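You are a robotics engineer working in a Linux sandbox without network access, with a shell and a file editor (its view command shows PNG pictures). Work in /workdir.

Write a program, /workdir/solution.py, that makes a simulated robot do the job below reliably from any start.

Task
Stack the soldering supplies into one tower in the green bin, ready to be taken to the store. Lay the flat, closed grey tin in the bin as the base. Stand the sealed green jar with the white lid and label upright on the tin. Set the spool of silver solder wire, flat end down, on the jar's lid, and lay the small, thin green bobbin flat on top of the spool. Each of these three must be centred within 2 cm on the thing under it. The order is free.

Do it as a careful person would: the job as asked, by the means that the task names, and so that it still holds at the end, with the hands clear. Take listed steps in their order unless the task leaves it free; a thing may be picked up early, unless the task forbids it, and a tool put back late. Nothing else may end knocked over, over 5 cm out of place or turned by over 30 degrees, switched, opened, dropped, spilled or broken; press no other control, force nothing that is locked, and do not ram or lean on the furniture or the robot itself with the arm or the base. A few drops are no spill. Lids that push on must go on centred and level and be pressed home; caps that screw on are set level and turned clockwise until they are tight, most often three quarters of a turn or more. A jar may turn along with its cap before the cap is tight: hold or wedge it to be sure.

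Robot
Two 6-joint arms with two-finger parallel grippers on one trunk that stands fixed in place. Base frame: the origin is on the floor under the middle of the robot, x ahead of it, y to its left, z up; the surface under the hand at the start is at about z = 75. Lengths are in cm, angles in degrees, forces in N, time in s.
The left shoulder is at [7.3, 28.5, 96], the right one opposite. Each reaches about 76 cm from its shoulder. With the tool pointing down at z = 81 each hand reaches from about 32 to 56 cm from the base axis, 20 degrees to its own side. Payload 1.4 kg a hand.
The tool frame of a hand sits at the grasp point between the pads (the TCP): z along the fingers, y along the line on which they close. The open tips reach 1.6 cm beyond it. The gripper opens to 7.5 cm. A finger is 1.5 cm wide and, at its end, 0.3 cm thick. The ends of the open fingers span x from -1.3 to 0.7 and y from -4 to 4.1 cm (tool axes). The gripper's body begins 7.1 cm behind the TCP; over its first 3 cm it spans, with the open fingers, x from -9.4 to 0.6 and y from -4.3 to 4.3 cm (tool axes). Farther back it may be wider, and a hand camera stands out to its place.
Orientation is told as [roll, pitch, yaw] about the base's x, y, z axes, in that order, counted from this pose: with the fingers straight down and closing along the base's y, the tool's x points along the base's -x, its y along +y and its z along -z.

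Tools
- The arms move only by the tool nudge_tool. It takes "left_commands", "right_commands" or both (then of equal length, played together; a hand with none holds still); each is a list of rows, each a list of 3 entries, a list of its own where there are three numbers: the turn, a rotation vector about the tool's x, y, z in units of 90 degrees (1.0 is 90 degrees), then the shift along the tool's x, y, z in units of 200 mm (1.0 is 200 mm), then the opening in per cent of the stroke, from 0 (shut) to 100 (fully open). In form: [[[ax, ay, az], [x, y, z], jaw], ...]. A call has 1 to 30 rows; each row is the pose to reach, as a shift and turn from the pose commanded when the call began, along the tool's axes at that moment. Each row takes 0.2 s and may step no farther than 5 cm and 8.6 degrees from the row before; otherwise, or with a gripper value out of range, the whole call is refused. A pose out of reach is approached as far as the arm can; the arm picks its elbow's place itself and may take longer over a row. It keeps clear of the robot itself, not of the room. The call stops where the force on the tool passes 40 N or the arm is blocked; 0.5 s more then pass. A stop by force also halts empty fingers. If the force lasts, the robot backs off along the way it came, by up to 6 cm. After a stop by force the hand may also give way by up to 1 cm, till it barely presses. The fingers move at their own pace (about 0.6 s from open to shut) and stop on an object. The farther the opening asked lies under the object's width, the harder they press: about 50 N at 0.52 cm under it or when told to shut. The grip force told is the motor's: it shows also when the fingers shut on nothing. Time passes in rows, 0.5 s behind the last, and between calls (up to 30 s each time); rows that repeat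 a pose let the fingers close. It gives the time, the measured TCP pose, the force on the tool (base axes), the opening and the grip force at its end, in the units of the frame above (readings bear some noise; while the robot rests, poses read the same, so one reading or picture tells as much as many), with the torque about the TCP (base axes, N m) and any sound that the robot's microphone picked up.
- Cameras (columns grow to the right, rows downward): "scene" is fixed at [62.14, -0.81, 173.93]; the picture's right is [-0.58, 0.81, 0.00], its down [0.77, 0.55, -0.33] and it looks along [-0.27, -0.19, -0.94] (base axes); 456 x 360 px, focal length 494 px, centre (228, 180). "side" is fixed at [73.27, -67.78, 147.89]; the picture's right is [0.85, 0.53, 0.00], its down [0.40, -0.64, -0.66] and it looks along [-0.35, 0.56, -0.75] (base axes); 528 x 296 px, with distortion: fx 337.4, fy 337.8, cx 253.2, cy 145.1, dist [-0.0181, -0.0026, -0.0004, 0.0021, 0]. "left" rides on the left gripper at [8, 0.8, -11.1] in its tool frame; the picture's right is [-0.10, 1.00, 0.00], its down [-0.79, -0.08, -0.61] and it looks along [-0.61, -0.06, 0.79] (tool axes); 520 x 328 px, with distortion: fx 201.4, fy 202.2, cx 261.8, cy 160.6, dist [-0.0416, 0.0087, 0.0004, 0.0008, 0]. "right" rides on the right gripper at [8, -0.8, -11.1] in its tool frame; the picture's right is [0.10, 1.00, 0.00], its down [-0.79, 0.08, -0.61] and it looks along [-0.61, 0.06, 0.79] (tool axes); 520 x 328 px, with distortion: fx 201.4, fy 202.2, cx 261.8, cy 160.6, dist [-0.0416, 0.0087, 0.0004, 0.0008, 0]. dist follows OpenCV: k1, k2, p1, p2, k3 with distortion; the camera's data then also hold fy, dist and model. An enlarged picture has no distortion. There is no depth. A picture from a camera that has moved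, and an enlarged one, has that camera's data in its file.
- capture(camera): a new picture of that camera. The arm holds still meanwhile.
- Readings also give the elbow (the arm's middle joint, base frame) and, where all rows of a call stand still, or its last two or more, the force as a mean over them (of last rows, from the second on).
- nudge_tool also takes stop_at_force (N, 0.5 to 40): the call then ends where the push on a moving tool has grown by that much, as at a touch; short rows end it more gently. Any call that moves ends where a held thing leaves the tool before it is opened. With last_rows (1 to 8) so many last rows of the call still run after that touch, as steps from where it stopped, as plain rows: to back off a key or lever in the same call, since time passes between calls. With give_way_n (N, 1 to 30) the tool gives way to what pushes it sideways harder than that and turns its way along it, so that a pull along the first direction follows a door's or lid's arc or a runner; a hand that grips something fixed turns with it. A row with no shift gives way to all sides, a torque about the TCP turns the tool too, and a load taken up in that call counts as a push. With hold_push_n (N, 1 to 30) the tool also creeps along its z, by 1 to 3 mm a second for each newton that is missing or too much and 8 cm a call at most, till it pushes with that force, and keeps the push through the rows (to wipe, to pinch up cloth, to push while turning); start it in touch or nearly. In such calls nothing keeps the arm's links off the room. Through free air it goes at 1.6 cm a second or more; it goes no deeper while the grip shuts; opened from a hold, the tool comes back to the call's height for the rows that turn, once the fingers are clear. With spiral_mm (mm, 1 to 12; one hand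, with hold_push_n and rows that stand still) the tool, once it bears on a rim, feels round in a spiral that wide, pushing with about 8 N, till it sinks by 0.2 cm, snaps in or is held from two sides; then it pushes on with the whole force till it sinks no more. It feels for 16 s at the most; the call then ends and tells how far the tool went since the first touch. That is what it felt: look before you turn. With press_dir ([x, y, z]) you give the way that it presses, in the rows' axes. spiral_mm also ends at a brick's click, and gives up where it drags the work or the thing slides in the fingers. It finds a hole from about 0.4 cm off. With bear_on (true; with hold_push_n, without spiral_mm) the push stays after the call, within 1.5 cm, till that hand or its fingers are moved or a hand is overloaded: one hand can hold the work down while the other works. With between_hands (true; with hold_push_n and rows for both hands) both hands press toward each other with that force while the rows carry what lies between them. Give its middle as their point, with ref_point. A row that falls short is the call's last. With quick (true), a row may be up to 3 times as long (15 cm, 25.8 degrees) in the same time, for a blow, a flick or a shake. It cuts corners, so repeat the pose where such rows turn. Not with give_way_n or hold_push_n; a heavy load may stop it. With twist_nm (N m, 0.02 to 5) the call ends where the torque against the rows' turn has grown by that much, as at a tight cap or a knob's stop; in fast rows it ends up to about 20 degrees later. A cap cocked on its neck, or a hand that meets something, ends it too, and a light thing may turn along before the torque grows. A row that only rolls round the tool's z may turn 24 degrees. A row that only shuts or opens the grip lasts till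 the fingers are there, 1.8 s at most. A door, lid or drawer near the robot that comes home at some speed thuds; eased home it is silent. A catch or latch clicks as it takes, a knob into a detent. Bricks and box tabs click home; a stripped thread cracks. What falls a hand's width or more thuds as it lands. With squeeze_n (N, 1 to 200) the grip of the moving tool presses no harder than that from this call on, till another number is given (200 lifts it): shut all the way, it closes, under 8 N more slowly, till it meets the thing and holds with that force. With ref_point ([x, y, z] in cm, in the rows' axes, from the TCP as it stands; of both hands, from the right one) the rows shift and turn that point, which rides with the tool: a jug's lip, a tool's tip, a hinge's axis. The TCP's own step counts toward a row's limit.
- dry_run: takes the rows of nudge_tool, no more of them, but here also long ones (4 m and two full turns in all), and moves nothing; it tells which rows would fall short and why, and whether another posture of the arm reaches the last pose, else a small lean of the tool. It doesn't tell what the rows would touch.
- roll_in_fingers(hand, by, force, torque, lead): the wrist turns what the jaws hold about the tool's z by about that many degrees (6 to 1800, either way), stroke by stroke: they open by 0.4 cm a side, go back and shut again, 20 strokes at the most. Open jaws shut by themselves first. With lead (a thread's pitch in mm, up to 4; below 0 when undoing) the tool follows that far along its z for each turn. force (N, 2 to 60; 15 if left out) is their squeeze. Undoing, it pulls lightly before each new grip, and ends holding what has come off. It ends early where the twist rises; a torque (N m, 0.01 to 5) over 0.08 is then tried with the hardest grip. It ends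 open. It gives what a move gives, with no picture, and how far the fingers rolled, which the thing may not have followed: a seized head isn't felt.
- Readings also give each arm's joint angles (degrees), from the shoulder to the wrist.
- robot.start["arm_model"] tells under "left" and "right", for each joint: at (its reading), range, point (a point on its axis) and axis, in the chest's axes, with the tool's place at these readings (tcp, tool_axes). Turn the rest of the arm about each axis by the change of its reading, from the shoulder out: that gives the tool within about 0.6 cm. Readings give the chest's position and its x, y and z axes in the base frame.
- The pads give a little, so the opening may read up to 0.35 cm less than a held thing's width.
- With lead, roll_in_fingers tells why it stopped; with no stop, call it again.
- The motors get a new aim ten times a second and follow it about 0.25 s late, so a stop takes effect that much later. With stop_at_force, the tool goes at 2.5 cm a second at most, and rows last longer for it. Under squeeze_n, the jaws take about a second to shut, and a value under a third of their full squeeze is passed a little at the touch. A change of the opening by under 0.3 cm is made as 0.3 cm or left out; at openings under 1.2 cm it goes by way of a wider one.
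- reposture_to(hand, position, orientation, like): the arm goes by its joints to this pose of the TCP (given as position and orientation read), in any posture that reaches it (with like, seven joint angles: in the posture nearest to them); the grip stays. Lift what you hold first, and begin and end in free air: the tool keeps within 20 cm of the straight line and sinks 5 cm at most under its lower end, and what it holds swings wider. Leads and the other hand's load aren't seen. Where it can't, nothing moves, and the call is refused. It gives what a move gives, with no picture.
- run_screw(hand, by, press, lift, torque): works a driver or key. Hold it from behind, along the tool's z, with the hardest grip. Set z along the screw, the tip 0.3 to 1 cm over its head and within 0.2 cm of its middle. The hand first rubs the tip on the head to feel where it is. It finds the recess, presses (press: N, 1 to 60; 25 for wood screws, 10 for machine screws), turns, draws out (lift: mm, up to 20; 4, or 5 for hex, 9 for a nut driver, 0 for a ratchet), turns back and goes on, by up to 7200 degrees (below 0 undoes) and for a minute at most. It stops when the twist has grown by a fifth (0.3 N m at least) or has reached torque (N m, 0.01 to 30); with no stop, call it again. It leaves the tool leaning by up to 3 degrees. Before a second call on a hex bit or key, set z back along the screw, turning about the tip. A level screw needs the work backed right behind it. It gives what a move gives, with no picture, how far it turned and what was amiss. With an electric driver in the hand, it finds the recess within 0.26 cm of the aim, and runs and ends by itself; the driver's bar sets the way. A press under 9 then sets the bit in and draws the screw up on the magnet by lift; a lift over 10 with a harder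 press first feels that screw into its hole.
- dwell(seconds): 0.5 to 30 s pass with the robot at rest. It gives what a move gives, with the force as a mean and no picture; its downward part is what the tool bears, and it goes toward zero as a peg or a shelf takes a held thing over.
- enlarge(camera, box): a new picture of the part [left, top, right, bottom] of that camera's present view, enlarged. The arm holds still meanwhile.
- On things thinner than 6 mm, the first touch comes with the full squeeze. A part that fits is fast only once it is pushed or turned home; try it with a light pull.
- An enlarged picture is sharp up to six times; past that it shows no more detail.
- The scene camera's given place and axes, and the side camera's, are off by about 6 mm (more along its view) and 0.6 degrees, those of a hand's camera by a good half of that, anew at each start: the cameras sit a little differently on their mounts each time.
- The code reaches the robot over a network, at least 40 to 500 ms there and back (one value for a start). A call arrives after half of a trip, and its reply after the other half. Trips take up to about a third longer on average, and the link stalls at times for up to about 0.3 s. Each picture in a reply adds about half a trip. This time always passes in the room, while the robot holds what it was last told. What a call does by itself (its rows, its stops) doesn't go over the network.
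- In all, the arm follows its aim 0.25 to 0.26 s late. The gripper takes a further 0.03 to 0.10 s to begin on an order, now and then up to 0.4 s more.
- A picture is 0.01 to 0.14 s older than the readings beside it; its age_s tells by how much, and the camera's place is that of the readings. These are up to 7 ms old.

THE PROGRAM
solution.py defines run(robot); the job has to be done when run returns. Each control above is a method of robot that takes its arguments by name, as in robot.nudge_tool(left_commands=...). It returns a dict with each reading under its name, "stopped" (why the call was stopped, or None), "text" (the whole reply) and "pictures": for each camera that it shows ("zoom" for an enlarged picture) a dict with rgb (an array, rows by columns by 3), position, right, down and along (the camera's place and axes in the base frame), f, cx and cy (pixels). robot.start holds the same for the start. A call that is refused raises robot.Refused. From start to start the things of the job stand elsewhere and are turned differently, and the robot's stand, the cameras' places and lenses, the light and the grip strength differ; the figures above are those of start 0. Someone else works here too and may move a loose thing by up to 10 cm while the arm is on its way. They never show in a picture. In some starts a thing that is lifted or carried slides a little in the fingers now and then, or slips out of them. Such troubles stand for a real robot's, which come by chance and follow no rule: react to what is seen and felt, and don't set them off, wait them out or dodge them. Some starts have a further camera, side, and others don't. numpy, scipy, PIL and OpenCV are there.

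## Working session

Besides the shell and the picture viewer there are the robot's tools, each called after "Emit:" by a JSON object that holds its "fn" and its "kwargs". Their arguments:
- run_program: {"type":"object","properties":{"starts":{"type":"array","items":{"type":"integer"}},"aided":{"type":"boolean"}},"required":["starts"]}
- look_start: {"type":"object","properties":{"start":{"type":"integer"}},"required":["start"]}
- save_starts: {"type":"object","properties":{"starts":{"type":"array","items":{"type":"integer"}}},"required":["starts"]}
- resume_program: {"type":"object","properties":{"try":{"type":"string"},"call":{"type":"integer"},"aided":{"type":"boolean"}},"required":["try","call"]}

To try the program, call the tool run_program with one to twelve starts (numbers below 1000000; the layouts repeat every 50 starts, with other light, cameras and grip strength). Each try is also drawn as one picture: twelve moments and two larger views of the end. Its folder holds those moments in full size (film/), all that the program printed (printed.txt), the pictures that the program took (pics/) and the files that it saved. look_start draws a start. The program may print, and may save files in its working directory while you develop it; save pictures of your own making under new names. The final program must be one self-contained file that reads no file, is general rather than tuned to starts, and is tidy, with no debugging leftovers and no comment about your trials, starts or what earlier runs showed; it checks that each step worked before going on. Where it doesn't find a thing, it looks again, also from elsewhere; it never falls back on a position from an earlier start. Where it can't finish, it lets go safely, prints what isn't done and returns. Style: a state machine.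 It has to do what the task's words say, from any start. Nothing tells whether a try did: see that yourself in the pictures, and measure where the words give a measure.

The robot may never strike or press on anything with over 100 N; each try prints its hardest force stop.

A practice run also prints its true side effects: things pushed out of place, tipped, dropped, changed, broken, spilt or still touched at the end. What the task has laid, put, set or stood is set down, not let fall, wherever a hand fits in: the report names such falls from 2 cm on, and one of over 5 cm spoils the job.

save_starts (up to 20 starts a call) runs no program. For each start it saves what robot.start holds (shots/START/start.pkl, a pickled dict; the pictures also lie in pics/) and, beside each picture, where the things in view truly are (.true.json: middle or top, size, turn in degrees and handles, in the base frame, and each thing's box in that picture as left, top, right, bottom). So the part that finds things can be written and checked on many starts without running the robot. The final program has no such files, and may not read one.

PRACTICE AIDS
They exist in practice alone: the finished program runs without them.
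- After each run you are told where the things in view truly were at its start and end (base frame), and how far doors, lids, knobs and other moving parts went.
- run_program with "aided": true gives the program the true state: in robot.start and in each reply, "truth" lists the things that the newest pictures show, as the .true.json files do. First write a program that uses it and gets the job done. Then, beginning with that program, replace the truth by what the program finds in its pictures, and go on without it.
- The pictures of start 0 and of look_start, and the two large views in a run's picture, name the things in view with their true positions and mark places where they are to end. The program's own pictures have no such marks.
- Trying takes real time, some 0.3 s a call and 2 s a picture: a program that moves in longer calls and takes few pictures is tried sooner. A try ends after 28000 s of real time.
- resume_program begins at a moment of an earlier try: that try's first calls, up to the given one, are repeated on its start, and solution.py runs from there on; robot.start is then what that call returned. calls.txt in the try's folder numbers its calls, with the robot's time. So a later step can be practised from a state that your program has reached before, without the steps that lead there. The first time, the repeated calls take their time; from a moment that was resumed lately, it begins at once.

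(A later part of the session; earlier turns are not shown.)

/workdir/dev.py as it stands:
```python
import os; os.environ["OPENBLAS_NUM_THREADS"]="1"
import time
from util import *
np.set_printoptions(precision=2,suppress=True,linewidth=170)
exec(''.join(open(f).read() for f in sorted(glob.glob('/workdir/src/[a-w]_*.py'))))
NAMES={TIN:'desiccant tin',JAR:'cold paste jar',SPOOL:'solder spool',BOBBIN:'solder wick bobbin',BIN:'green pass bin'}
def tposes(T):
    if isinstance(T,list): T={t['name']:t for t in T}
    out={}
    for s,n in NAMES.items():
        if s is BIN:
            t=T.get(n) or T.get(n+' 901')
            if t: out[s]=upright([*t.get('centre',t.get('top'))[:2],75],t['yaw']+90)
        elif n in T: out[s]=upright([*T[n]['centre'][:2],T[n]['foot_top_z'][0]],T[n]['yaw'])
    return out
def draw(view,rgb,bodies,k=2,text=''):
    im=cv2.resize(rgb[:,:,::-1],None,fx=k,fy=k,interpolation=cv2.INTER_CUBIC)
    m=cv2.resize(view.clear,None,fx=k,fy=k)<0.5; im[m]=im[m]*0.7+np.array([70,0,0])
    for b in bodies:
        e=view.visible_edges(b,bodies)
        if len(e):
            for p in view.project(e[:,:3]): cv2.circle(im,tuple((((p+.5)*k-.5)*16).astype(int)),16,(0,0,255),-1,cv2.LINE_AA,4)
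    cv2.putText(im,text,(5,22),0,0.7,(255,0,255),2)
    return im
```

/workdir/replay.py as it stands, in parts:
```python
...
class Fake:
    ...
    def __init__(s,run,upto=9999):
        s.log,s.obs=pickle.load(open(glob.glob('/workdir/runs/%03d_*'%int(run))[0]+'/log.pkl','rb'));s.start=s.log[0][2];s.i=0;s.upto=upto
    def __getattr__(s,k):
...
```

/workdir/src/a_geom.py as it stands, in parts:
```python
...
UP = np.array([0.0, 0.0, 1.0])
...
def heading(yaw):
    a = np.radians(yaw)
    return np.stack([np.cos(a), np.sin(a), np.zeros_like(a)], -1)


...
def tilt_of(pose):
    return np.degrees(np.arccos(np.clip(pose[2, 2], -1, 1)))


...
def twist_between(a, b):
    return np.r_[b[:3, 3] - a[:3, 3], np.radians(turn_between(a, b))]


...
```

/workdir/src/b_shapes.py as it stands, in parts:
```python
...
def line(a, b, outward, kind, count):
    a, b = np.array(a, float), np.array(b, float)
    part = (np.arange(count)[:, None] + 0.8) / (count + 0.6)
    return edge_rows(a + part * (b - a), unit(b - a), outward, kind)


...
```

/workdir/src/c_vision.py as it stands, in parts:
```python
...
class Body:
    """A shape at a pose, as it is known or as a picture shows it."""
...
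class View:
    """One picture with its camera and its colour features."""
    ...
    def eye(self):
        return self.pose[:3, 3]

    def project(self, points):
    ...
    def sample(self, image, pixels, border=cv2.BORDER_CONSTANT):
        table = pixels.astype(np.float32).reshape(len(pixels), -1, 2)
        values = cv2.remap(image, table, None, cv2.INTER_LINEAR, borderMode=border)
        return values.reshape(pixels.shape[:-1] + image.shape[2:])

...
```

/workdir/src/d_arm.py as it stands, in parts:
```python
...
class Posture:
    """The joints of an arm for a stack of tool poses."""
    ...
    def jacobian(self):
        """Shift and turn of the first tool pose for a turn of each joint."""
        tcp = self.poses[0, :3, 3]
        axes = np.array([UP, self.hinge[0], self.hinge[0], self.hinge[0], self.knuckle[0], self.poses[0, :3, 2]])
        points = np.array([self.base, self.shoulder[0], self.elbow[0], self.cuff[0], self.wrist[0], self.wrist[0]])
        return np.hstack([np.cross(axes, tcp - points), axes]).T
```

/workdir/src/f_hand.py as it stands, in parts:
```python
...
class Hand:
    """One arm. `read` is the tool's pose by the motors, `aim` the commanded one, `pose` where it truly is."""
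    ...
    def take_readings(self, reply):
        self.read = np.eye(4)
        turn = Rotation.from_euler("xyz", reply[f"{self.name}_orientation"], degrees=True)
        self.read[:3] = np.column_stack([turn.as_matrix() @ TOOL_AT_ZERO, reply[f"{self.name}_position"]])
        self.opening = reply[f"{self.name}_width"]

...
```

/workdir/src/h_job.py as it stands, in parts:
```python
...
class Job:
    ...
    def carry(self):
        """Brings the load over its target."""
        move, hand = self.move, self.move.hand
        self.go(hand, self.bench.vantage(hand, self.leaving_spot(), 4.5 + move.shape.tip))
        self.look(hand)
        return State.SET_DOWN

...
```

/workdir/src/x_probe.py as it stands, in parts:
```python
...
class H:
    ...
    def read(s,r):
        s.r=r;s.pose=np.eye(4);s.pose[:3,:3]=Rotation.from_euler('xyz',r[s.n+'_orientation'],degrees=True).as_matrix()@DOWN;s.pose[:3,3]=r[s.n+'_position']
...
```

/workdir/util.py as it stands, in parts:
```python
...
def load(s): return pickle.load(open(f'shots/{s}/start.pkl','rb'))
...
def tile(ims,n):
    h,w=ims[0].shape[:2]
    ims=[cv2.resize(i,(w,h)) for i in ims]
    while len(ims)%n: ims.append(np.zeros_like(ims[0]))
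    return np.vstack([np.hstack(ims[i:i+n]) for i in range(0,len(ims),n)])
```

View /workdir/pics/a.png

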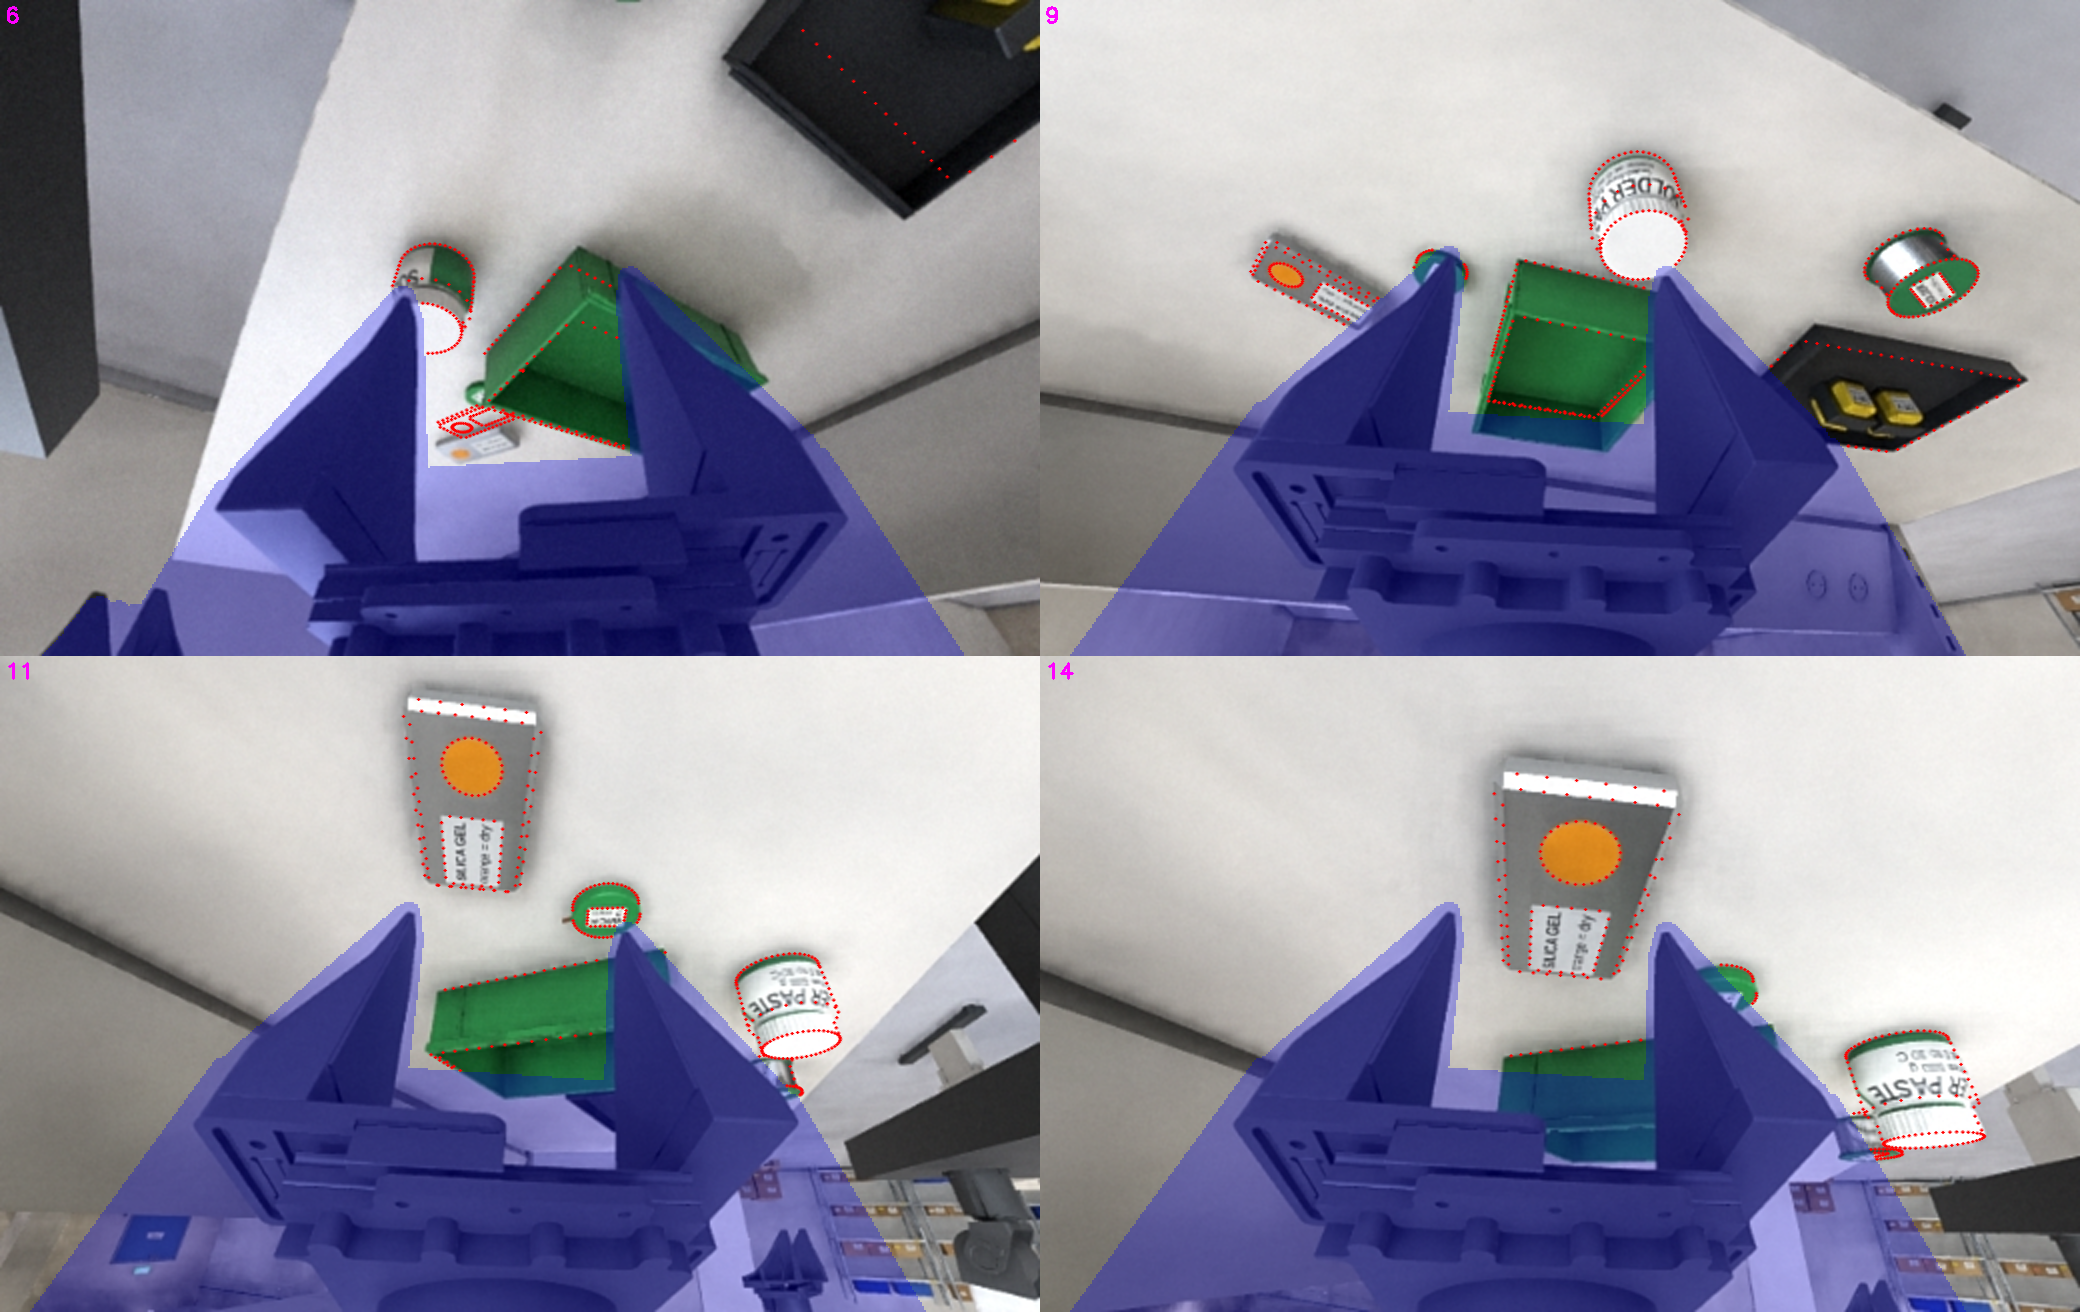

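```bash
cd /workdir && sed -n 22,125p runs/010_start0/printed.txt | sed 's/  */ /g; s/\[ /[/g; s/ \]/]/g' | cut -c1-200
```

```text
 #19 r to(1) [54.4 -37.8 81.1 65.2 19.9 0.1] err [-0.8 0.1 -1.9] 2.1 lead [0.4 -0.1 1.1] [-0.5 -1.3 0.1]
 #20 r to(2) [52.7 -14.7 85. 64.3 19.9 0.] err [-0.2 -0.1 0.4] 0.5 lead [0.2 0.1 -0.2] [-0.5 0.2 0.]
 #21 look [-0.1 0.1 -0.1] [-0.3 -0.5 0.1] bin m0.92 s0.6 e+0.5,-0.1 | jar m0.80 s0.4 e+0.4,-0.2 | spo m0.91 s1.0 e+0.6,-0.2 | tra m0.95 s0.6 | HELD m0.91 tilt3 e+0.4,-0.1,+0.1 tt3
 #22 r to(1) [53.7 -14. 85.1 64.3 18.7 0.] err [-0.1 -0.2 0.3] 0.3 lead [0.1 0.2 -0.1] [-0.3 0.1 0.1]
 #23 r to(1) [53.7 -14. 83.6 64.3 18.7 0.] err [0.2 0.1 0.4] 0.4 lead [-0.1 0.1 -0.5] [-0.5 0.3 -0.]
 #24 look [-0. -0. 0.] [0. 0. -0.] bin m0.85 s0.6 e+0.5,-0.1 | jar m0.78 s0.3 e+0.5,-0.2 | spo m0.94 s1.0 e+0.6,-0.2 | tra m0.90 s0.5 | HELD m0.93 tilt2 e+0.5,-0.0,+0.1 tt2
 #25 r to(1) [53.7 -13.9 83.2 64.3 18.6 0.] err [0.1 -0. 0.1] 0.2 lead [-0.2 0.1 -0.6] [-0.5 0.6 -0.]
 #26 r to(1) [53.7 -13.9 79. 64.3 18.6 0.] err [0. 0.2 0.] 0.4 lead [-0.2 -0.1 -0.6] [-0.3 0.4 -0.2]
 #27 r to(1) [53.7 -13.9 78.1 64.3 18.6 0.] err [-0.2 -0.1 -0.3] 0.4 lead [-0. -0. -0.4] [-0.1 0.1 -0.1]
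 #29 jaws 7.5 -> 7.49 F0.1 z77.49
 #30 r to(1) [53.7 -13.9 81.4 64.3 18.6 -0.1] err [-0.4 -0.3 -1.9] 1.5 lead [0.3 0.1 1.1] [0.2 -1. -0.1]
 #31 r to(1) [52.2 -15.2 88.2 64.3 20. 0.] err [-0.4 -0.3 -1.4] 1.8 lead [0.4 0.3 1.4] [1. -1.5 0.1]
 #32 look [-0.1 0.1 -0.1] [-0.1 0.1 0.] bin m0.88 s0.7 e+0.5,-0.2 | jar m0.86 s0.5 e+0.5,-0.2 | spo m0.91 s1.0 e+0.7,-0.2 | tra m0.92 s0.4 | tin m0.90 s1.0 e+0.5,-0.1
[check -> CHOOSE] t=55 cpu=3 tin[54. -13.6 75.4]
right hand, jar: set it on the tower
[choose -> APPROACH] t=55 cpu=3 cost 0.0 take [37. -16. 78. 24. 20. 0.] leave [54. -14. 80. 19. 20. 0.]
 #33 r to(1) [36.3 -16.3 87. 24.4 20. 0.] err [-0. 0. -0.3] 0.6 lead [0. -0. 0.3] [0.1 -0.5 -0.3]
 #34 look [0. 0.2 0.] [-1. 0.4 -0.5] bin m0.85 s0.4 e+0.5,-0.2 | jar m0.69 s1.0 e+0.5,-0.1 | bob m0.97 s1.0 e+0.6,-0.3 | spo m0.93 s1.0 e+0.6,-0.5 | tra m0.81 s0.5 | tin m0.94 s0.6 e+0.5,-0.2
 #35 r to(1) [37.2 -15.7 85. 24.4 20. 0.] err [0.2 0.1 0.3] 0.4 lead [-0.2 -0.1 -0.4] [0. 0.4 0.2]
 #36 r to(1) [37.2 -15.7 83.7 24.4 20. 0.] err [0.1 -0. 0.] 0.5 lead [-0.2 -0.1 -0.4] [-0. 0.9 0.3]
 #37 look [0. 0. 0.] [-0. -0. 0.] bin m0.83 s0.3 e+0.6,-0.2 | jar m0.76 s1.0 e+0.5,-0.0 | bob m0.95 s1.0 e+0.5,-0.4 | spo m0.93 s1.0 e+0.7,-0.5 | tra m0.70 s0.6 | tin m0.91 s0.3 e+0.5,-0.3
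 #38 r to(1) [37.3 -15.7 83.3 24.4 20. 0.] err [0. -0.2 0.] 0.2 lead [-0.3 0.1 -0.4] [-0.1 0.8 0.1]
 #39 r to(1) [37.3 -15.7 79. 24.4 20. 0.] err [0.1 0. 0.] 0.4 lead [-0.4 0. -0.4] [-0.1 0.6 -0.3]
 #40 r to(1) [37.3 -15.7 78.4 24.4 20. 0.] err [0. 0.1 0.] 0.2 lead [-0.4 -0. -0.5] [-0.2 0.5 -0.3]
 #41 jaws 0.0 -> 6.11 F38.7 z78.40
 #42 r to(1) [37.2 -15.5 83.4 24.2 19.8 0.3] err [-1.6 -0.8 -2.] 4.2 lead [1.3 0.7 1.6] [1.5 -3.5 -0.1]
 #43 r to(2) [52.7 -14.2 86.4 18.8 19.8 0.] err [-1.1 -0.3 -0.6] 3.2 lead [1.1 0.2 1.6] [1.3 -2.9 0.2]
 #44 look [0. -0.1 -0.1] [-0.4 0.2 0.2] bin m1.00 s0.5 e+0.5,-0.2 | bob? m0.00 s0.1 e+0.5,-0.4 | tra m0.95 s0.6 | tin m0.92 s0.5 e+0.5,-0.2 | HELD m0.64 tilt8 e+1.5,+0.3,-1.0 tt3
 #45 r to(1) [52.8 -14.1 87.2 18.8 24.6 0.] err [-1.4 -0.4 -1.6] 5.2 lead [1.3 0.4 2.7] [2.1 -4.8 0.]
 #46 r to(1) [52.8 -14.1 85.7 18.8 24.6 0.] err [-0.2 -0.2 -0.4] 0.8 lead [1.5 0.5 3.1] [2.2 -5.5 0.3]
 #47 look [-0.1 -0. -0.1] [0. -0.1 0.3] bin m1.00 s0.5 e+0.5,-0.2 | tra m0.92 s0.6 | tin m0.98 s0.7 e+0.5,-0.1 | HELD m0.81 tilt3 e+1.8,+0.5,-1.1 tt4
 #48 r to(1) [52.6 -14.2 85.5 18.8 26.7 0.] err [-0. -0.1 -0.] 0.4 lead [1.5 0.6 3.2] [2.1 -5.9 0.2]
 #49 r to(1) [52.6 -14.2 82.7 18.8 26.7 0.] err [-0. 0.1 1.3] 1.5 lead [1.5 0.6 1.8] [1.6 -4.5 0.1]
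 #50 r to(1) [52.6 -14.2 81.8 18.8 26.7 0.] err [-0.2 -0. 0.1] 0.3 lead [1.8 0.6 1.7] [1.5 -4.2 -0.1]
 #54 jaws 7.5 -> 7.49 F0.1 z80.56
 #55 r to(1) [53.6 -13.9 87.7 18.9 29.3 0.] err [0.7 0.2 -0.1] 1.1 lead [0.1 0.1 1.] [0.3 -0.9 -0.1]
 #56 r to(1) [52.8 -14. 89.9 18.8 20. 0.] err [0.1 -0. 0.1] 0.5 lead [-0.1 0. -0.1] [-0.3 0.5 -0.]
 #57 look [0.1 0. 0.2] [0. -0.5 0.] bin m0.98 s0.7 e+0.5,-0.2 | tra m0.96 s0.7 | tin m0.70 s0.5 e+0.6,-0.2 | jar m0.88 s0.9 e+0.6,-0.1
[check -> CHOOSE] t=90 cpu=4 tin[54. -13.6 75.4] jar[53.9 -14.1 76.8]
right hand, spool: set it on the tower
[choose -> APPROACH] t=90 cpu=4 cost 0.0 take [34. 8. 78. 53. 20. 0.] leave [54. -14. 86. 18. 20. 0.]
 #58 r to(1) [33.7 6.8 85. 53.1 20. 0.] err [0.1 -0.3 0.2] 0.2 lead [-0.1 0.3 -0.2] [-0.2 0. 0.]
 #59 look [0.4 -0.7 -0.4] [-1.1 1.6 -1.1] bin? m0.43 s0.1 e+0.5,-0.2 | spo m0.89 s1.0 e+0.7,-0.6 | tra m0.82 s0.8
 #60 r to(1) [34.3 7.6 82.7 53.1 20. 0.] err [0. -0.2 0.4] 0.3 lead [-0. 0.2 -0.4] [-0.2 -0.1 0.2]
 #61 r to(1) [34.3 7.6 81.4 53.1 20. 0.] err [0.3 0.3 0.3] 0.7 lead [-0.3 -0.1 -0.7] [-0.8 0.1 0.2]
 #62 look [0. -0.1 -0.] [0.2 -0.1 -0.2] spo m0.87 s1.0 e+0.7,-0.5 | tra m0.71 s0.8
 #63 r to(1) [34.4 7.6 81. 53.1 20. 0.] err [0.1 0.1 0.] 0.3 lead [-0.3 -0.2 -0.8] [-1.1 0.2 0.2]
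 #64 r to(1) [34.4 7.6 78.5 53.1 20. 0.] err [-0.1 0. -0.2] 0.4 lead [-0.2 -0.2 -0.6] [-0.7 0. 0.1]
 #65 r to(1) [34.4 7.6 77.9 53.1 20. 0.] err [0. 0.1 -0.] 0.1 lead [-0.2 -0.4 -0.6] [-0.7 0.1 0.1]
 #66 jaws 0.0 -> 5.81 F40.5 z77.83
 #67 r to(1) [34.3 7.7 82.3 53.1 19.9 -0.2] err [-0.7 -1.2 -2.3] 3.5 lead [0.5 0.8 1.9] [2.3 -1.9 0.1]
 #68 r to(2) [52.7 -14.5 91.6 18.3 19.9 0.] err [-0.4 0. -0.2] 1.4 lead [0.4 -0. 0.7] [0.7 -1.1 -0.1]
 #69 look [-0.1 0.7 0.4] [-0.3 -1. 1.3] bin m0.99 s0.5 e+0.5,-0.2 | tra m0.91 s0.7 | tin m0.76 s0.4 e+0.5,-0.2 | jar m0.86 s0.7 e+0.6,-0.1 | HELD m0.93 tilt2 e+0.6,+0.1,+0.1 tt1
 #70 r to(1) [53.6 -14.2 88.8 18.3 20.7 0.] err [-0.5 -0.1 0.2] 1.3 lead [0.5 0.1 0.3] [0.9 -0.9 -0.3]
 #71 r to(1) [53.6 -14.2 87.3 18.3 20.7 0.] err [0. -0.1 0.1] 0.4 lead [0.5 0.2 0.2] [0.9 -1.2 -0.]
 #72 look [-0. -0.1 0.] [0.1 -0.3 0.] bin m1.00 s0.5 e+0.5,-0.2 | tra m0.95 s0.6 | tin m0.77 s0.4 e+0.5,-0.1 | jar m0.71 s0.7 e+0.6,-0.1 | HELD m0.96 tilt0 e+0.6,+0.0,+0.0 tt1
 #73 r to(1) [53.6 -14.2 86.8 18.3 20.9 0.] err [0.1 -0.1 -0.1] 0.2 lead [0.5 0.3 0.4] [0.9 -1.3 0.2]
 #75 jaws 7.5 -> 7.49 F0.1 z85.97
 #76 r to(1) [54.1 -14. 91.3 18.2 22.2 0.1] err [-0.1 -0.1 -1.1] 0.9 lead [0.1 0.2 0.9] [0.7 -0.8 0.1]
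 #77 r to(1) [52.7 -14.5 93.8 18.3 20. 0.] err [-0. 0. -0.9] 0.9 lead [0. -0. 1.] [0.3 -0.8 0.1]
 #78 look [0. -0. -0.] [-0. -0.3 -0.1] bin m0.96 s0.7 e+0.5,-0.1 | tra m0.96 s0.7 | tin m0.83 s0.4 e+0.6,-0.1 | jar m0.78 s0.4 e+0.5,-0.1 | spo m0.95 s1.0 e+0.7,+0.1
[check -> CHOOSE] t=121 cpu=5 tin[54. -13.5 75.4] jar[53.8 -14.1 76.8] spo[54.1 -14.1 83.1]
right hand, bobbin: set it on the tower
[choose -> APPROACH] t=121 cpu=5 cost 1.7 take [50. -27. 77. -72. 20. 0.] leave [54. -14. 89. 18. 20. 0.]
 #79 r to(2) [48.5 -27.5 85. -72.1 20. 0.] err [0.2 0.2 0.5] 0.7 lead [-0.2 -0.2 -0.5] [-0.4 0.5 -0.4]
 #80 look [0.2 0.3 0.1] [0.7 -1.6 0.2] bin m0.96 s0.3 e+0.5,-0.2 | bob m0.95 s1.0 e+0.6,-0.3 | spo? m0.00 s0.1 e+0.6,+0.0
 #81 r to(1) [49.5 -27.4 79.6 -72.1 20. 0.] err [-0.3 0.1 0.3] 0.5 lead [0.3 -0.1 -0.3] [-0.3 -0.2 -0.3]
 #82 r to(1) [49.5 -27.4 78.3 -72.1 20. 0.] err [0.2 0.2 0.1] 0.4 lead [0.1 -0.3 -0.4] [-0.6 -0.2 -0.6]
 #83 look [0.1 -0.1 0.] [0. 0.1 -0.1] bin m0.98 s0.3 e+0.5,-0.1 | bob m0.98 s0.6 e+0.5,-0.3 | tin? m0.00 s0.1 e+0.5,-0.1 | jar? m0.00 s0.1 e+0.4,-0.1
 #84 r to(1) [49.5 -27.3 77.9 -72.1 20. 0.] err [0.4 -0.1 -0.] 0.9 lead [-0.3 -0.2 -0.4] [-0.2 0.5 -0.3]
 #85 r to(1) [49.5 -27.3 77.3 -72.1 20. 0.] err [0. -0.2 0.1] 0.5 lead [-0.3 -0.1 -0.5] [0.1 0.8 0.]
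 #86 r to(1) [49.5 -27.3 76.7 -72.1 20. 0.] err [-0.1 -0.1 0.2] 0.1 lead [-0.2 0. -0.7] [0.2 0.7 0.2]
 #87 jaws 0.0 -> 4.29 F39.2 z76.94
 #88 r to(1) [49.5 -27.4 81.1 -72.3 20.1 0.1] err [-0.6 -0.1 -1.5] 1.6 lead [0.3 0.1 0.8] [0.3 -0.7 0.3]
 #89 r to(2) [52.7 -14.6 93.5 18.2 20.1 0.] err [0.1 -0.2 0.6] 0.8 lead [-0.1 0.2 -0.4] [-0.1 0.6 0.5]
 #90 look [-0.2 -0.3 -0.1] [-1.1 1. -0.5] bin m0.95 s0.6 e+0.4,-0.1 | tra m0.98 s0.7 | tin m0.82 s0.3 e+0.6,-0.1 | jar m0.82 s0.4 e+0.4,-0.2 | spo m0.99 s0.8 e+0.6,+0.1 | HELD m1.00 tilt1 e+0.5,+0.2,+
 #91 r to(1) [54. -14.2 91.8 18.2 20.6 0.] err [-0. -0.2 0.7] 0.6 lead [0. 0.2 -0.5] [0.3 0.1 0.5]
 #92 r to(1) [54. -14.2 90.3 18.2 20.6 0.] err [0.2 0. 0.2] 0.4 lead [-0.2 0.2 -0.6] [0.3 0.5 0.5]
 #93 look [-0. -0.1 0.] [0.1 0. 0.1] bin m0.95 s0.5 e+0.5,-0.1 | tra m0.98 s0.6 | tin m0.89 s0.2 e+0.5,-0.1 | jar m0.55 s0.5 e+0.4,-0.1 | spo m0.96 s0.7 e+0.5,+0.1 | HELD m1.00 tilt0 e+0.4,+0.2,+0.1 t
 #94 r to(1) [53.9 -14.1 89.7 18.2 21. 0.] err [0. -0.1 -0.1] 0.3 lead [-0.2 0.3 -0.5] [0.4 0.4 0.3]
 #96 jaws 6.5 -> 6.50 F0.1 z89.17
 #97 r to(1) [54.1 -14.1 92.6 18.4 21.2 -0.1] err [-0.3 -0. -1.8] 1.1 lead [0. 0.3 0.5] [0.5 -0.3 0.2]
 #98 r to(1) [52.7 -14.6 94.7 18.2 20. 0.] err [-0. -0.1 -1.] 1.0 lead [0. 0.1 1.] [0.3 -0.9 -0.1]
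 #99 look [-0.1 0.2 -0.1] [-0.1 0. 0.1] bin m0.94 s0.7 e+0.5,-0.2 | tra m0.96 s0.7 | tin m0.83 s0.3 e+0.6,-0.1 | jar m0.60 s0.5 e+0.3,-0.2 | spo m0.87 s0.7 e+0.6,+0.0 | bob m0.92 s1.0 e+0.6,+0.1
[check -> CHOOSE] t=152 cpu=6 tin[54. -13.5 75.4] jar[53.7 -14.2 76.8] spo[54. -14.2 83.1] bob[54.3 -14.1 87.1]
 #100 r to(1) [26. -50. 95. -35. 5. 0.] err [-0.1 0.1 -0.1] 0.4 lead [0.1 -0.1 0.1] [0.4 -0. 0.1]
 #101 look [-0.4 -0.1 -0.6] [0.3 -0. -0.2] bin m0.90 s1.0 | tra m1.00 s0.5 | tin m0.74 s0.5 e+0.5,-0.4 | jar m0.79 s0.3 e+0.2,-0.2 | spo m0.63 s0.8 e+0.8,+0.6 | bob m0.66 s0.9 e+1.1,+1.6
 #102 look [0.5 0.2 0.1] [0.3 0. 0.2] bin m0.62 s0.9 | tra m0.82 s1.0 | tin m0.69 s0.4 e+0.5,+0.3 | jar? m0.46 s0.7 e+0.3,+0.7 | spo m0.73 s0.8 e+0.5,+0.5 | bob m0.97 s0.8 e+0.5,+0.5
[inspect -> FINISH] t=157 cpu=7 tin[53.9 -13.1 75.4] jar[53.7 -13.3 76.8] spo[53.9 -13.7 83.1] bob[54.2 -13.7 87.1]
DRY {'stopped': None, 'text': 'every row is in reach', 'every row is in reach': '', 'pictures': {}} aim [25.93 -50.99 94.9] read [25.86 -50.84 94.8]
 #104 r to(1) [25.9 -49.9 102.9 -35.1 5.2 -0.4] err [0.1 -0. 0.1] 0.1 lead [-0. -0.1 0.] [0.5 -0.1 0.1]
 #105 r to(1) [50. -37. 88. 0. 10. 0.] err [-0.2 -0. 0.3] 0.6 lead [0.2 0. -0.3] [0.3 0.1 0.5]
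 TEXT / right hand out of reach, approached as far as the arm can: row 4 (row 4: the arm can't take that pose from this posture; short by 1.4 cm and 0.0 degrees) / right joints allow a turn about the 
Traceback (most recent call last):
 File "solution.py", line 1836, in run
 try: Job(_R).run()
 ~~~~~~~~~~~^^
 File "solution.py", line 1488, in run
 self.finish()
 ~~~~~~~~~~~^^
```

```bash
cd /workdir && cat > show.py <<'EOF'
"""show.py RUN call...: draws what was fitted; CROP=x0,y0,x1,y1 K=zoom"""
from dev import *
import sys
log,obs=pickle.load(open(glob.glob('/workdir/runs/%03d_*'%int(sys.argv[1]))[0]+'/log.pkl','rb'))
S={s.name:s for s in globals().values() if isinstance(s,Shape) and hasattr(s,'name')}
ims=[];K=float(os.environ.get('K',1.5 if len(sys.argv)<7 else 1.1))
for n in map(int,sys.argv[2:]):
    pic=list(log[n][2]['pictures'].values())[0];v=View(pic);B=[]
    for o in obs:
        if o[0]==n:
            v.pose=o[1];v.clear=np.unpackbits(o[2])[:v.clear.size].reshape(v.clear.shape).astype(np.float32);B=[Body(S[a],p) for a,p,c in o[3]]
    im=draw(v,pic['rgb'],B,K)
    if 'CROP' in os.environ: x0,y0,x1,y1=(np.array(eval(os.environ['CROP']))*K).astype(int);im=im[y0:y1,x0:x1].copy()
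    cv2.putText(im,str(n),(5,22),0,0.7,(255,0,255),2);ims.append(im)
cv2.imwrite('pics/a.png',tile(ims,int(os.environ.get('N',1 if len(ims)==1 else 2 if len(ims)<5 else 3))))
EOF
K=3.2 N=4 CROP=190,40,330,260 python3 show.py 10 37 44 47 57
```

```text
(no output)
```

View /workdir/pics/a.png

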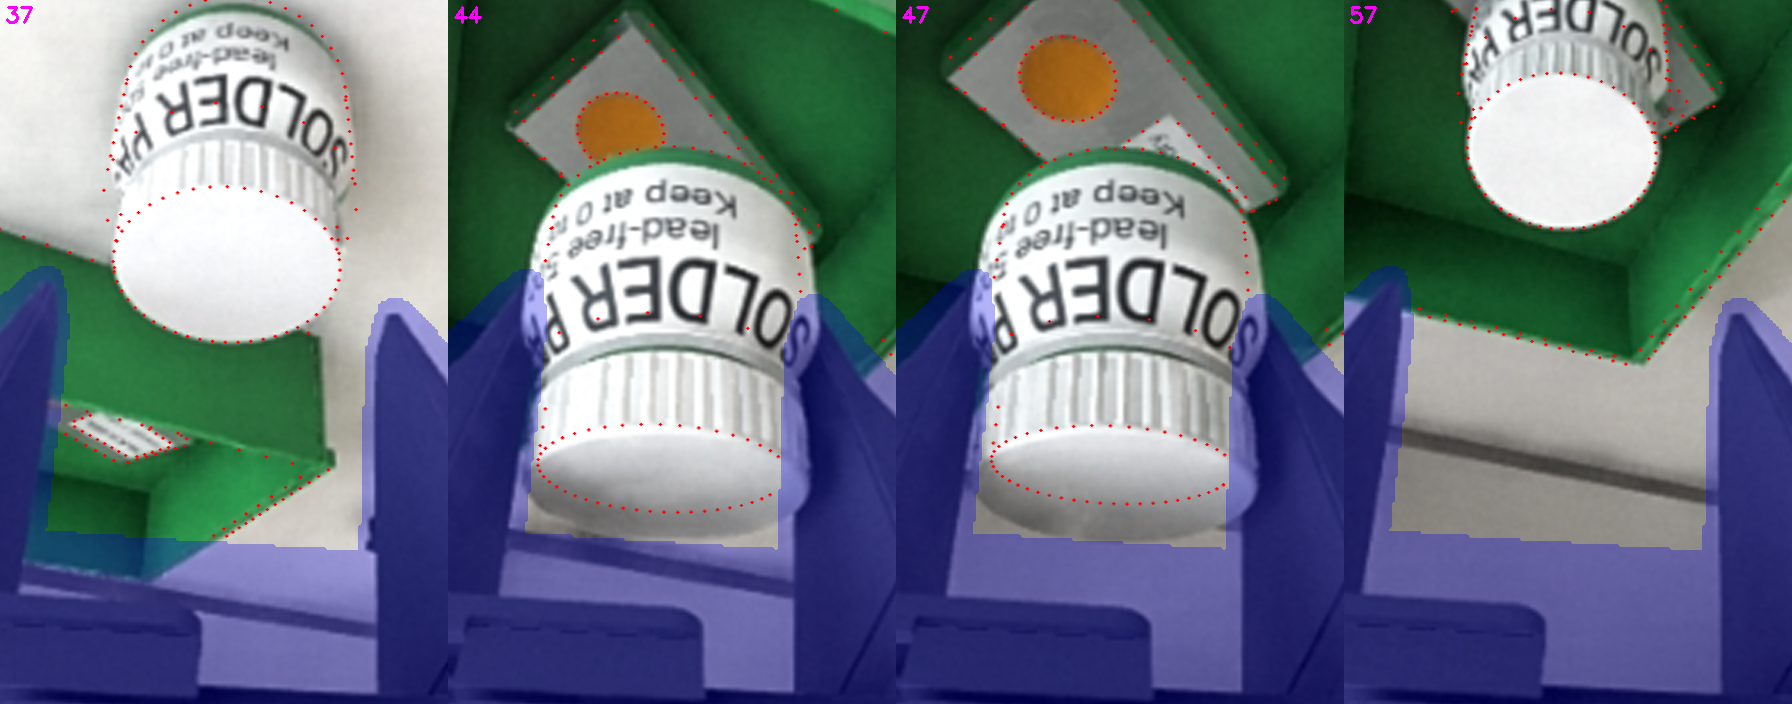

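```bash
cd /workdir && cat > t_prof.py <<'EOF'
from dev import *
log,obs=pickle.load(open('runs/010_start0/log.pkl','rb'));O={o[0]:o for o in obs}
rs=np.arange(2.0,3.6,.02);zs=np.arange(6.8,-.6,-.02);out=[];G=0
for n,c in [(14,(37,-15.5,75)),(11,(37,-15.5,75)),(34,(37,-15.5,75)),(37,(37,-15.5,75)),(32,(37,-15.5,75)),(72,(53.35,-14,76.8)),(57,(53.35,-14,76.8))]:
    v=View(list(log[n][2]['pictures'].values())[0]);v.pose=O[n][1]
    p=[p for a,p,_ in O[n][3] if a=='jar'][0];top=carry(p,np.array([[0,0,6.3]]))[0];print(n,top-c,tilt_of(p));c=top-6.3*UP
    b=np.degrees(np.arctan2(*(v.eye-c)[1::-1]));acc=0
    for a in np.arange(-50,51,4):
        P=c+rs[None,:,None]*heading(b+a)+zs[:,None,None]*UP;acc=acc+v.sample(v.rgb,v.project(P))
    im=np.clip(acc/26*200,0,255).astype(np.uint8)[:,:,::-1];out.append(im)
ims=[]
for im in out:
    im=cv2.resize(im,None,fx=2.5,fy=2.5)
    for z in np.arange(0,6.6,.5): y=int((6.8-z)/.02*2.5);cv2.line(im,(70,y),(80,y),(0,0,255));cv2.line(im,(132,y),(142,y),(0,0,255));cv2.putText(im,'%.1f'%z,(0,y+4),0,.4,(255,0,255))
    for r in (2.6,3.1): x=int((r-2)/.02*2.5);cv2.line(im,(x,0),(x,999),(255,0,0))
    ims.append(im)
cv2.imwrite('pics/a.png',np.hstack(ims))
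print([t for t in log[37][2]['truth'] if t['name'] in('lid','cold paste jar')])
EOF
python3 t_prof.py
```

```text
14 [0.29 0.43 6.25] 0.25579254417166386
11 [-0.07  0.95  5.38] 0.3947085061101291
34 [ 0.38 -0.25  6.46] 0.7474603947056945
37 [ 0.45 -0.09  6.31] 0.18205504710819573
32 [ 0.52 -0.28  6.26] 0.14840874057596848
72 [ 0.44 -0.01  6.45] 0.03851480249426391
57 [ 0.34 -0.14  6.21] 0.22294873144719748
[{'name': 'cold paste jar', 'centre': [37.0, -15.5, 78.0], 'size': [6.2, 6.2, 6.0], 'yaw': -30.0, 'tilt': 0, 'foot_top_z': [75.0, 81.0]}, {'name': 'lid', 'centre': [37.0, -15.5, 80.6], 'size': [5.3, 5.2, 1.5], 'yaw': -30.0, 'tilt': 0, 'foot_top_z': [79.8, 81.3]}]
```

View /workdir/pics/a.png

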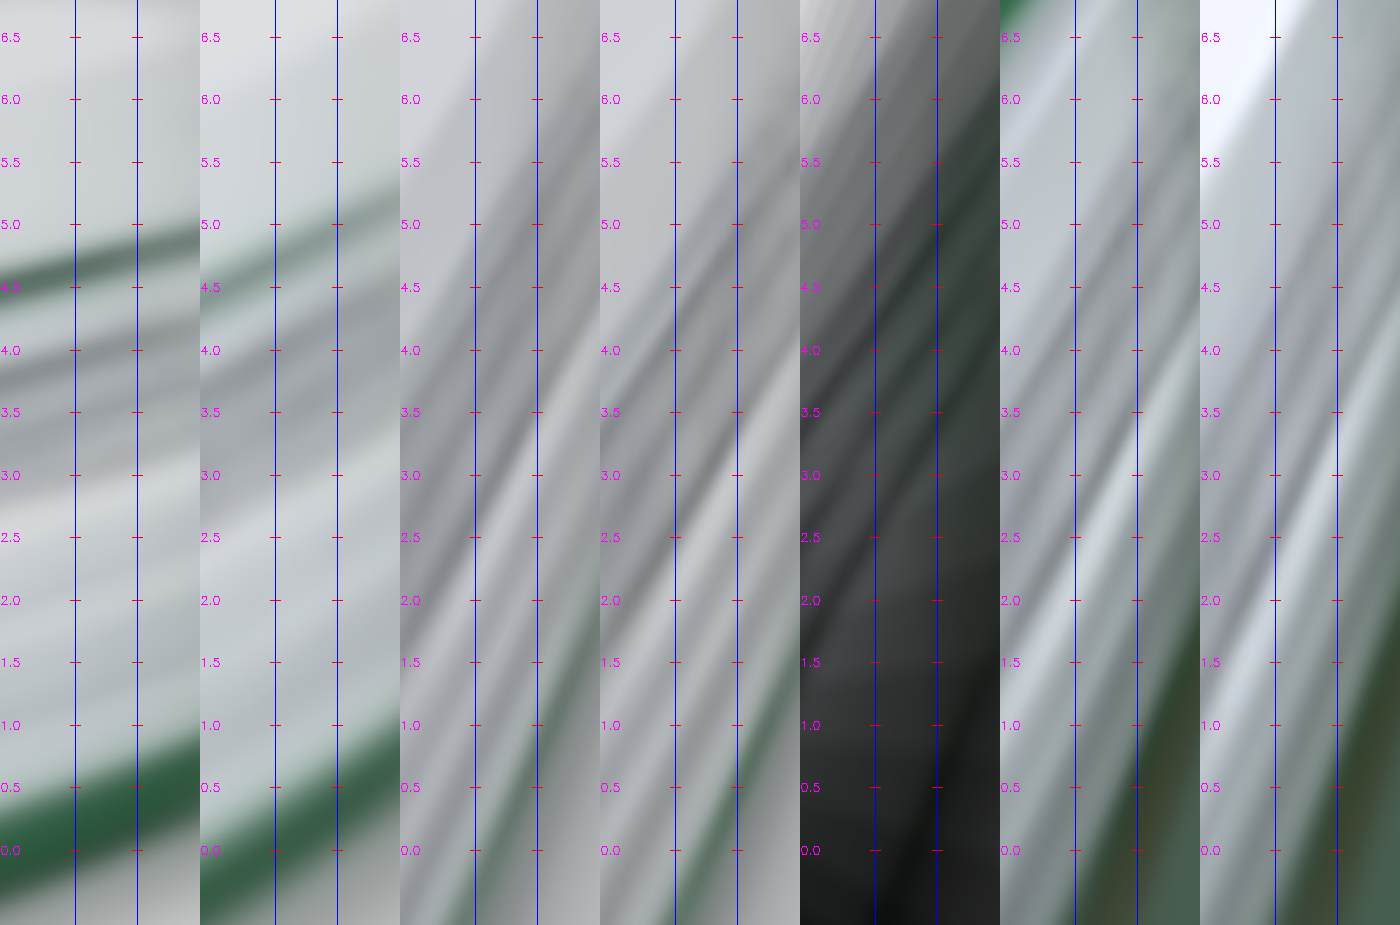

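```bash
cd /workdir && cat > t_lag.py <<'EOF'
from dev import *
import sys
log,obs=pickle.load(open(glob.glob('/workdir/runs/%03d_*'%int(sys.argv[1]))[0]+'/log.pkl','rb'))
class R: start=log[0][2]
for n in ('left','right'):
  h=Hand(R,n);prev=None
  for i,(k,kw,out) in enumerate(log[:102]):
    if k=='nudge_tool' and n+'_commands' in kw:
        A=[]
        for r in kw[n+'_commands']:
            D=np.eye(4);D[:3,:3]=Rotation.from_rotvec(np.array(r[0])*90,degrees=True).as_matrix();D[:3,3]=np.array(r[1])*20;A.append(h.aim@D)
        A=[h.aim]+A;h.aim=A[-1];h.take_readings(out);J=Posture(h.base,h.read[None]).jacobian()
        dq=np.degrees(np.linalg.solve(J,twist_between(A[max(0,len(A)-4)],A[-1])));lq=np.degrees(np.linalg.solve(J,twist_between(h.read,h.aim)))
        W={5.4:.7,6.1:5.4,5.8:2.7,4.3:.1}.get(round(h.opening,1),0);g=np.degrees(J[2]*W/100/[80,80,80,10,10,10])
        print(n[0],i,W,''.join('+' if d>.4 else '-' if d<-.4 else '.' for d in dq),(lq-g).round(2))
EOF
python3 t_lag.py 10 | sed 's/  */ /g' | awk 'NR%1==0' | cut -c1-70 | paste - - | head -40
```

```text
l 2 0 ++-.-+ [ 0.05 0.81 -0.87 -0.19 -0.36 0.25]	l 5 0 -+-+-+ [-0.28 0.53 0.05 -0.29 -0.21 0.48]
l 7 0 ++-+.+ [-0.04 0.39 0.23 -0.41 -0. -0.2 ]	r 1 0 -+--.- [-0.06 0.33 -0.54 -0.06 0.23 0.24]
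r 8 0 ++--.. [ 0.4 0.23 -0.63 0.11 -0.11 0.06]	r 10 0 -+-++- [-0.28 0.62 -0.11 0.1 0.51 -0.5 ]
r 12 0 ++---+ [ 0.17 0.26 0.48 -0.7 -0.2 0.1 ]	r 13 0 .++-.. [ 0.22 0.56 0.83 -0.76 -0.29 0.19]
r 15 0 ..+-.. [ 0.19 0.6 0.53 -0.27 -0.59 0.34]	r 16 0 .+.-.. [ 0.11 0.51 0.59 -0.34 -0.43 0.01]
r 17 0 .++-.. [-0.02 0.68 0.66 -0.64 -0.25 -0.38]	r 18 0.7 ...... [ 0.06 1.02 0.59 -0.41 -0.4 -0.23]
r 19 0.7 .--+.. [ 0.07 -1. -0.13 0.18 -0.27 -0.09]	r 20 0.7 ++-+-. [ 0.23 1.15 -1.1 0.83 -0.48 0.07]
r 22 0.7 ++-+-. [ 0.23 0.78 -0.52 0.39 -0.28 0.07]	r 23 0.7 .++-.. [ 0.24 0.87 0.13 -0.02 -0.49 0.16]
r 25 0.7 .++-.. [ 0.27 0.83 0.42 -0.08 -0.42 0.19]	r 26 0.7 .++-.. [ 0.03 0.57 0.97 -0.64 -0.24 0.19]
r 27 0.7 ..+-.. [ 0.01 0.51 0.45 -0.39 -0.12 0.11]	r 28 0.7 .+.-.. [-0.02 1.54 0.03 -0.42 -0.14 0.04]
r 29 0 ...... [-0.08 1.07 -0.05 -0.54 -0.12 0.11]	r 30 0 .--+.. [ 0.07 -1.06 -0.47 0.5 -0.17 0.15]
r 31 0 ---++- [-0. -1.35 -0.61 0.2 0.5 -0.01]	r 33 0 +-+--+ [ 0.04 -0.71 0.08 0.12 -0.31 0.29]
r 35 0 -++-+- [-0.19 0.21 0.59 -0.48 0.33 -0.33]	r 36 0 .++-.. [-0.23 0.51 0.16 0.16 0.52 -0.32]
r 38 0 .+.... [0.21 0.66 0.08 0.03 0.2 0.22]	r 39 0 .++-.. [ 0.28 0.51 0.43 -0.34 -0.05 0.62]
r 40 0 .++-.+ [ 0.27 0.44 0.67 -0.57 -0.2 0.58]	r 41 5.4 ...... [ 0.14 1.68 1.4 1.12 -0.3 0.17]
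r 42 5.4 .--+.. [ 0.15 -1.11 -0.11 0.62 -0.3 0.18]	r 43 5.4 -+-+.- [-0.28 0.44 0.09 0.36 0.44 -0.36]
r 45 5.4 .-+-.. [-0.22 -1.47 1.28 -0.49 0.41 -0.11]	r 46 5.4 .-+-+. [-0.08 -1.72 1.32 -0.32 0.31 -0.2 ]
r 48 5.4 .-+-.. [ 0.08 -1.76 1.56 -0.5 0.07 -0.08]	r 49 5.4 .++-.. [ 0.02 0.33 0.94 -0.27 0.01 -0.01]
r 50 5.4 .+.-.. [ 0. 0.85 0.03 0.21 -0.05 0.11]	r 51 5.4 .+.-.. [-0.03 0.47 0.34 -0.18 0.02 -0.01]
r 52 5.4 ...-.. [ 0.01 0.53 0.6 -0.27 -0. 0.03]	r 53 5.4 ...-.. [-0.01 1. 0.82 -0.26 0. 0.01]
r 54 0 ...... [ 0.03 -0.76 -0.38 -0.93 0.03 0.04]	r 55 0 .--+.. [ 0.04 -1.18 -0.16 0.37 -0.04 0.13]
r 56 0 .+-+.. [ 0.11 0.29 -0.27 0.51 -0.15 0.09]	r 58 0 ++-... [ 0.42 0.78 -0.78 0.19 -0.25 0.32]
r 60 0 ++.--. [ 0.21 0.74 -0.29 -0.33 -0.18 -0.03]	r 61 0 .++-.. [ 0.3 0.69 0.45 -0.4 -0.35 -0.08]
r 63 0 .+.... [ 0.35 0.76 0.37 -0.1 -0.48 -0.07]	r 64 0 .++-.. [ 0.18 0.48 0.57 -0.43 -0.39 -0.08]
r 65 0 ..+-.. [ 0.09 0.28 0.88 -0.56 -0.3 -0.12]	r 66 2.7 ...... [ 0.02 1.09 1.38 0.36 -0.17 -0.18]
r 67 2.7 .--+.. [ 0.12 -1.37 0.33 0.09 -0.22 -0.08]	r 68 2.7 -+-+.. [-0.29 0.38 0.04 0.58 0.32 -0.03]
r 70 2.7 -++-.+ [-0.27 0.96 -0.04 0.24 0.51 0.22]	r 71 2.7 .++-+. [-0.16 0.74 0.69 -0.47 0.46 0.07]
r 73 2.7 ..+-.. [ 0.04 0.56 0.7 -0.38 0.42 0.03]	r 74 2.7 .++-.. [ 0.04 0.92 1.49 -1.43 0.38 0.11]
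r 75 0 ...... [ 0.04 -0.01 0.57 -0.7 0.4 0.13]	r 76 0 .--+.. [ 0.08 -0.93 -0.29 0.19 0.39 0.16]
r 77 0 .--+.. [-0.07 -1.07 -0.25 0.4 0.1 -0.1 ]	r 79 0 -++.-+ [-0.07 0.47 0.42 -0.3 -0.39 0.31]
r 81 0 .+--.. [-0.05 0.9 -0.74 -0.25 -0.39 0.25]	r 82 0 .+.-.. [-0.11 0.64 -0.09 -0.53 -0.71 0.45]
r 84 0 ..+-.. [-0.19 0.29 0.49 -0.21 -0.14 0.11]	r 85 0 ..+-+. [-0.11 0.56 0.22 -0.08 0.21 -0.14]
r 86 0 .+.-.. [-0.06 0.92 0.03 -0.31 0.28 -0.21]	r 87 0.1 ...... [-0.1 0.93 0.17 -0.24 0.26 -0.28]
r 88 0.1 .--+.. [-0.04 -0.83 -0.46 0.51 0.32 -0.3 ]	r 89 0.1 ++-++- [ 0.27 0.59 -0.11 0.22 0.2 -0.17]
r 91 0.1 .+.-+. [ 0.08 0.25 0.7 -0.87 0.5 -0.29]	r 92 0.1 ..+-.. [ 0.09 0.28 0.98 -0.78 0.62 -0.19]
r 94 0.1 ..+-.. [ 0.16 0.19 0.87 -0.72 0.53 0.07]	r 95 0.1 ..+-.. [ 0.17 0.57 1.97 -1.69 0.48 0.16]
r 96 0 ...... [ 0.18 0.5 2.15 -2. 0.61 0.08]	r 97 0 ..-+.. [ 0.14 -0.28 -0.49 0.32 0.41 0.14]
r 98 0 .--+-. [ 0.09 -0.87 -0.73 0.62 -0.14 0.2 ]	r 100 0 -+-+.- [-0.26 0.55 -0.83 0.54 0.35 -0.3 ]
```

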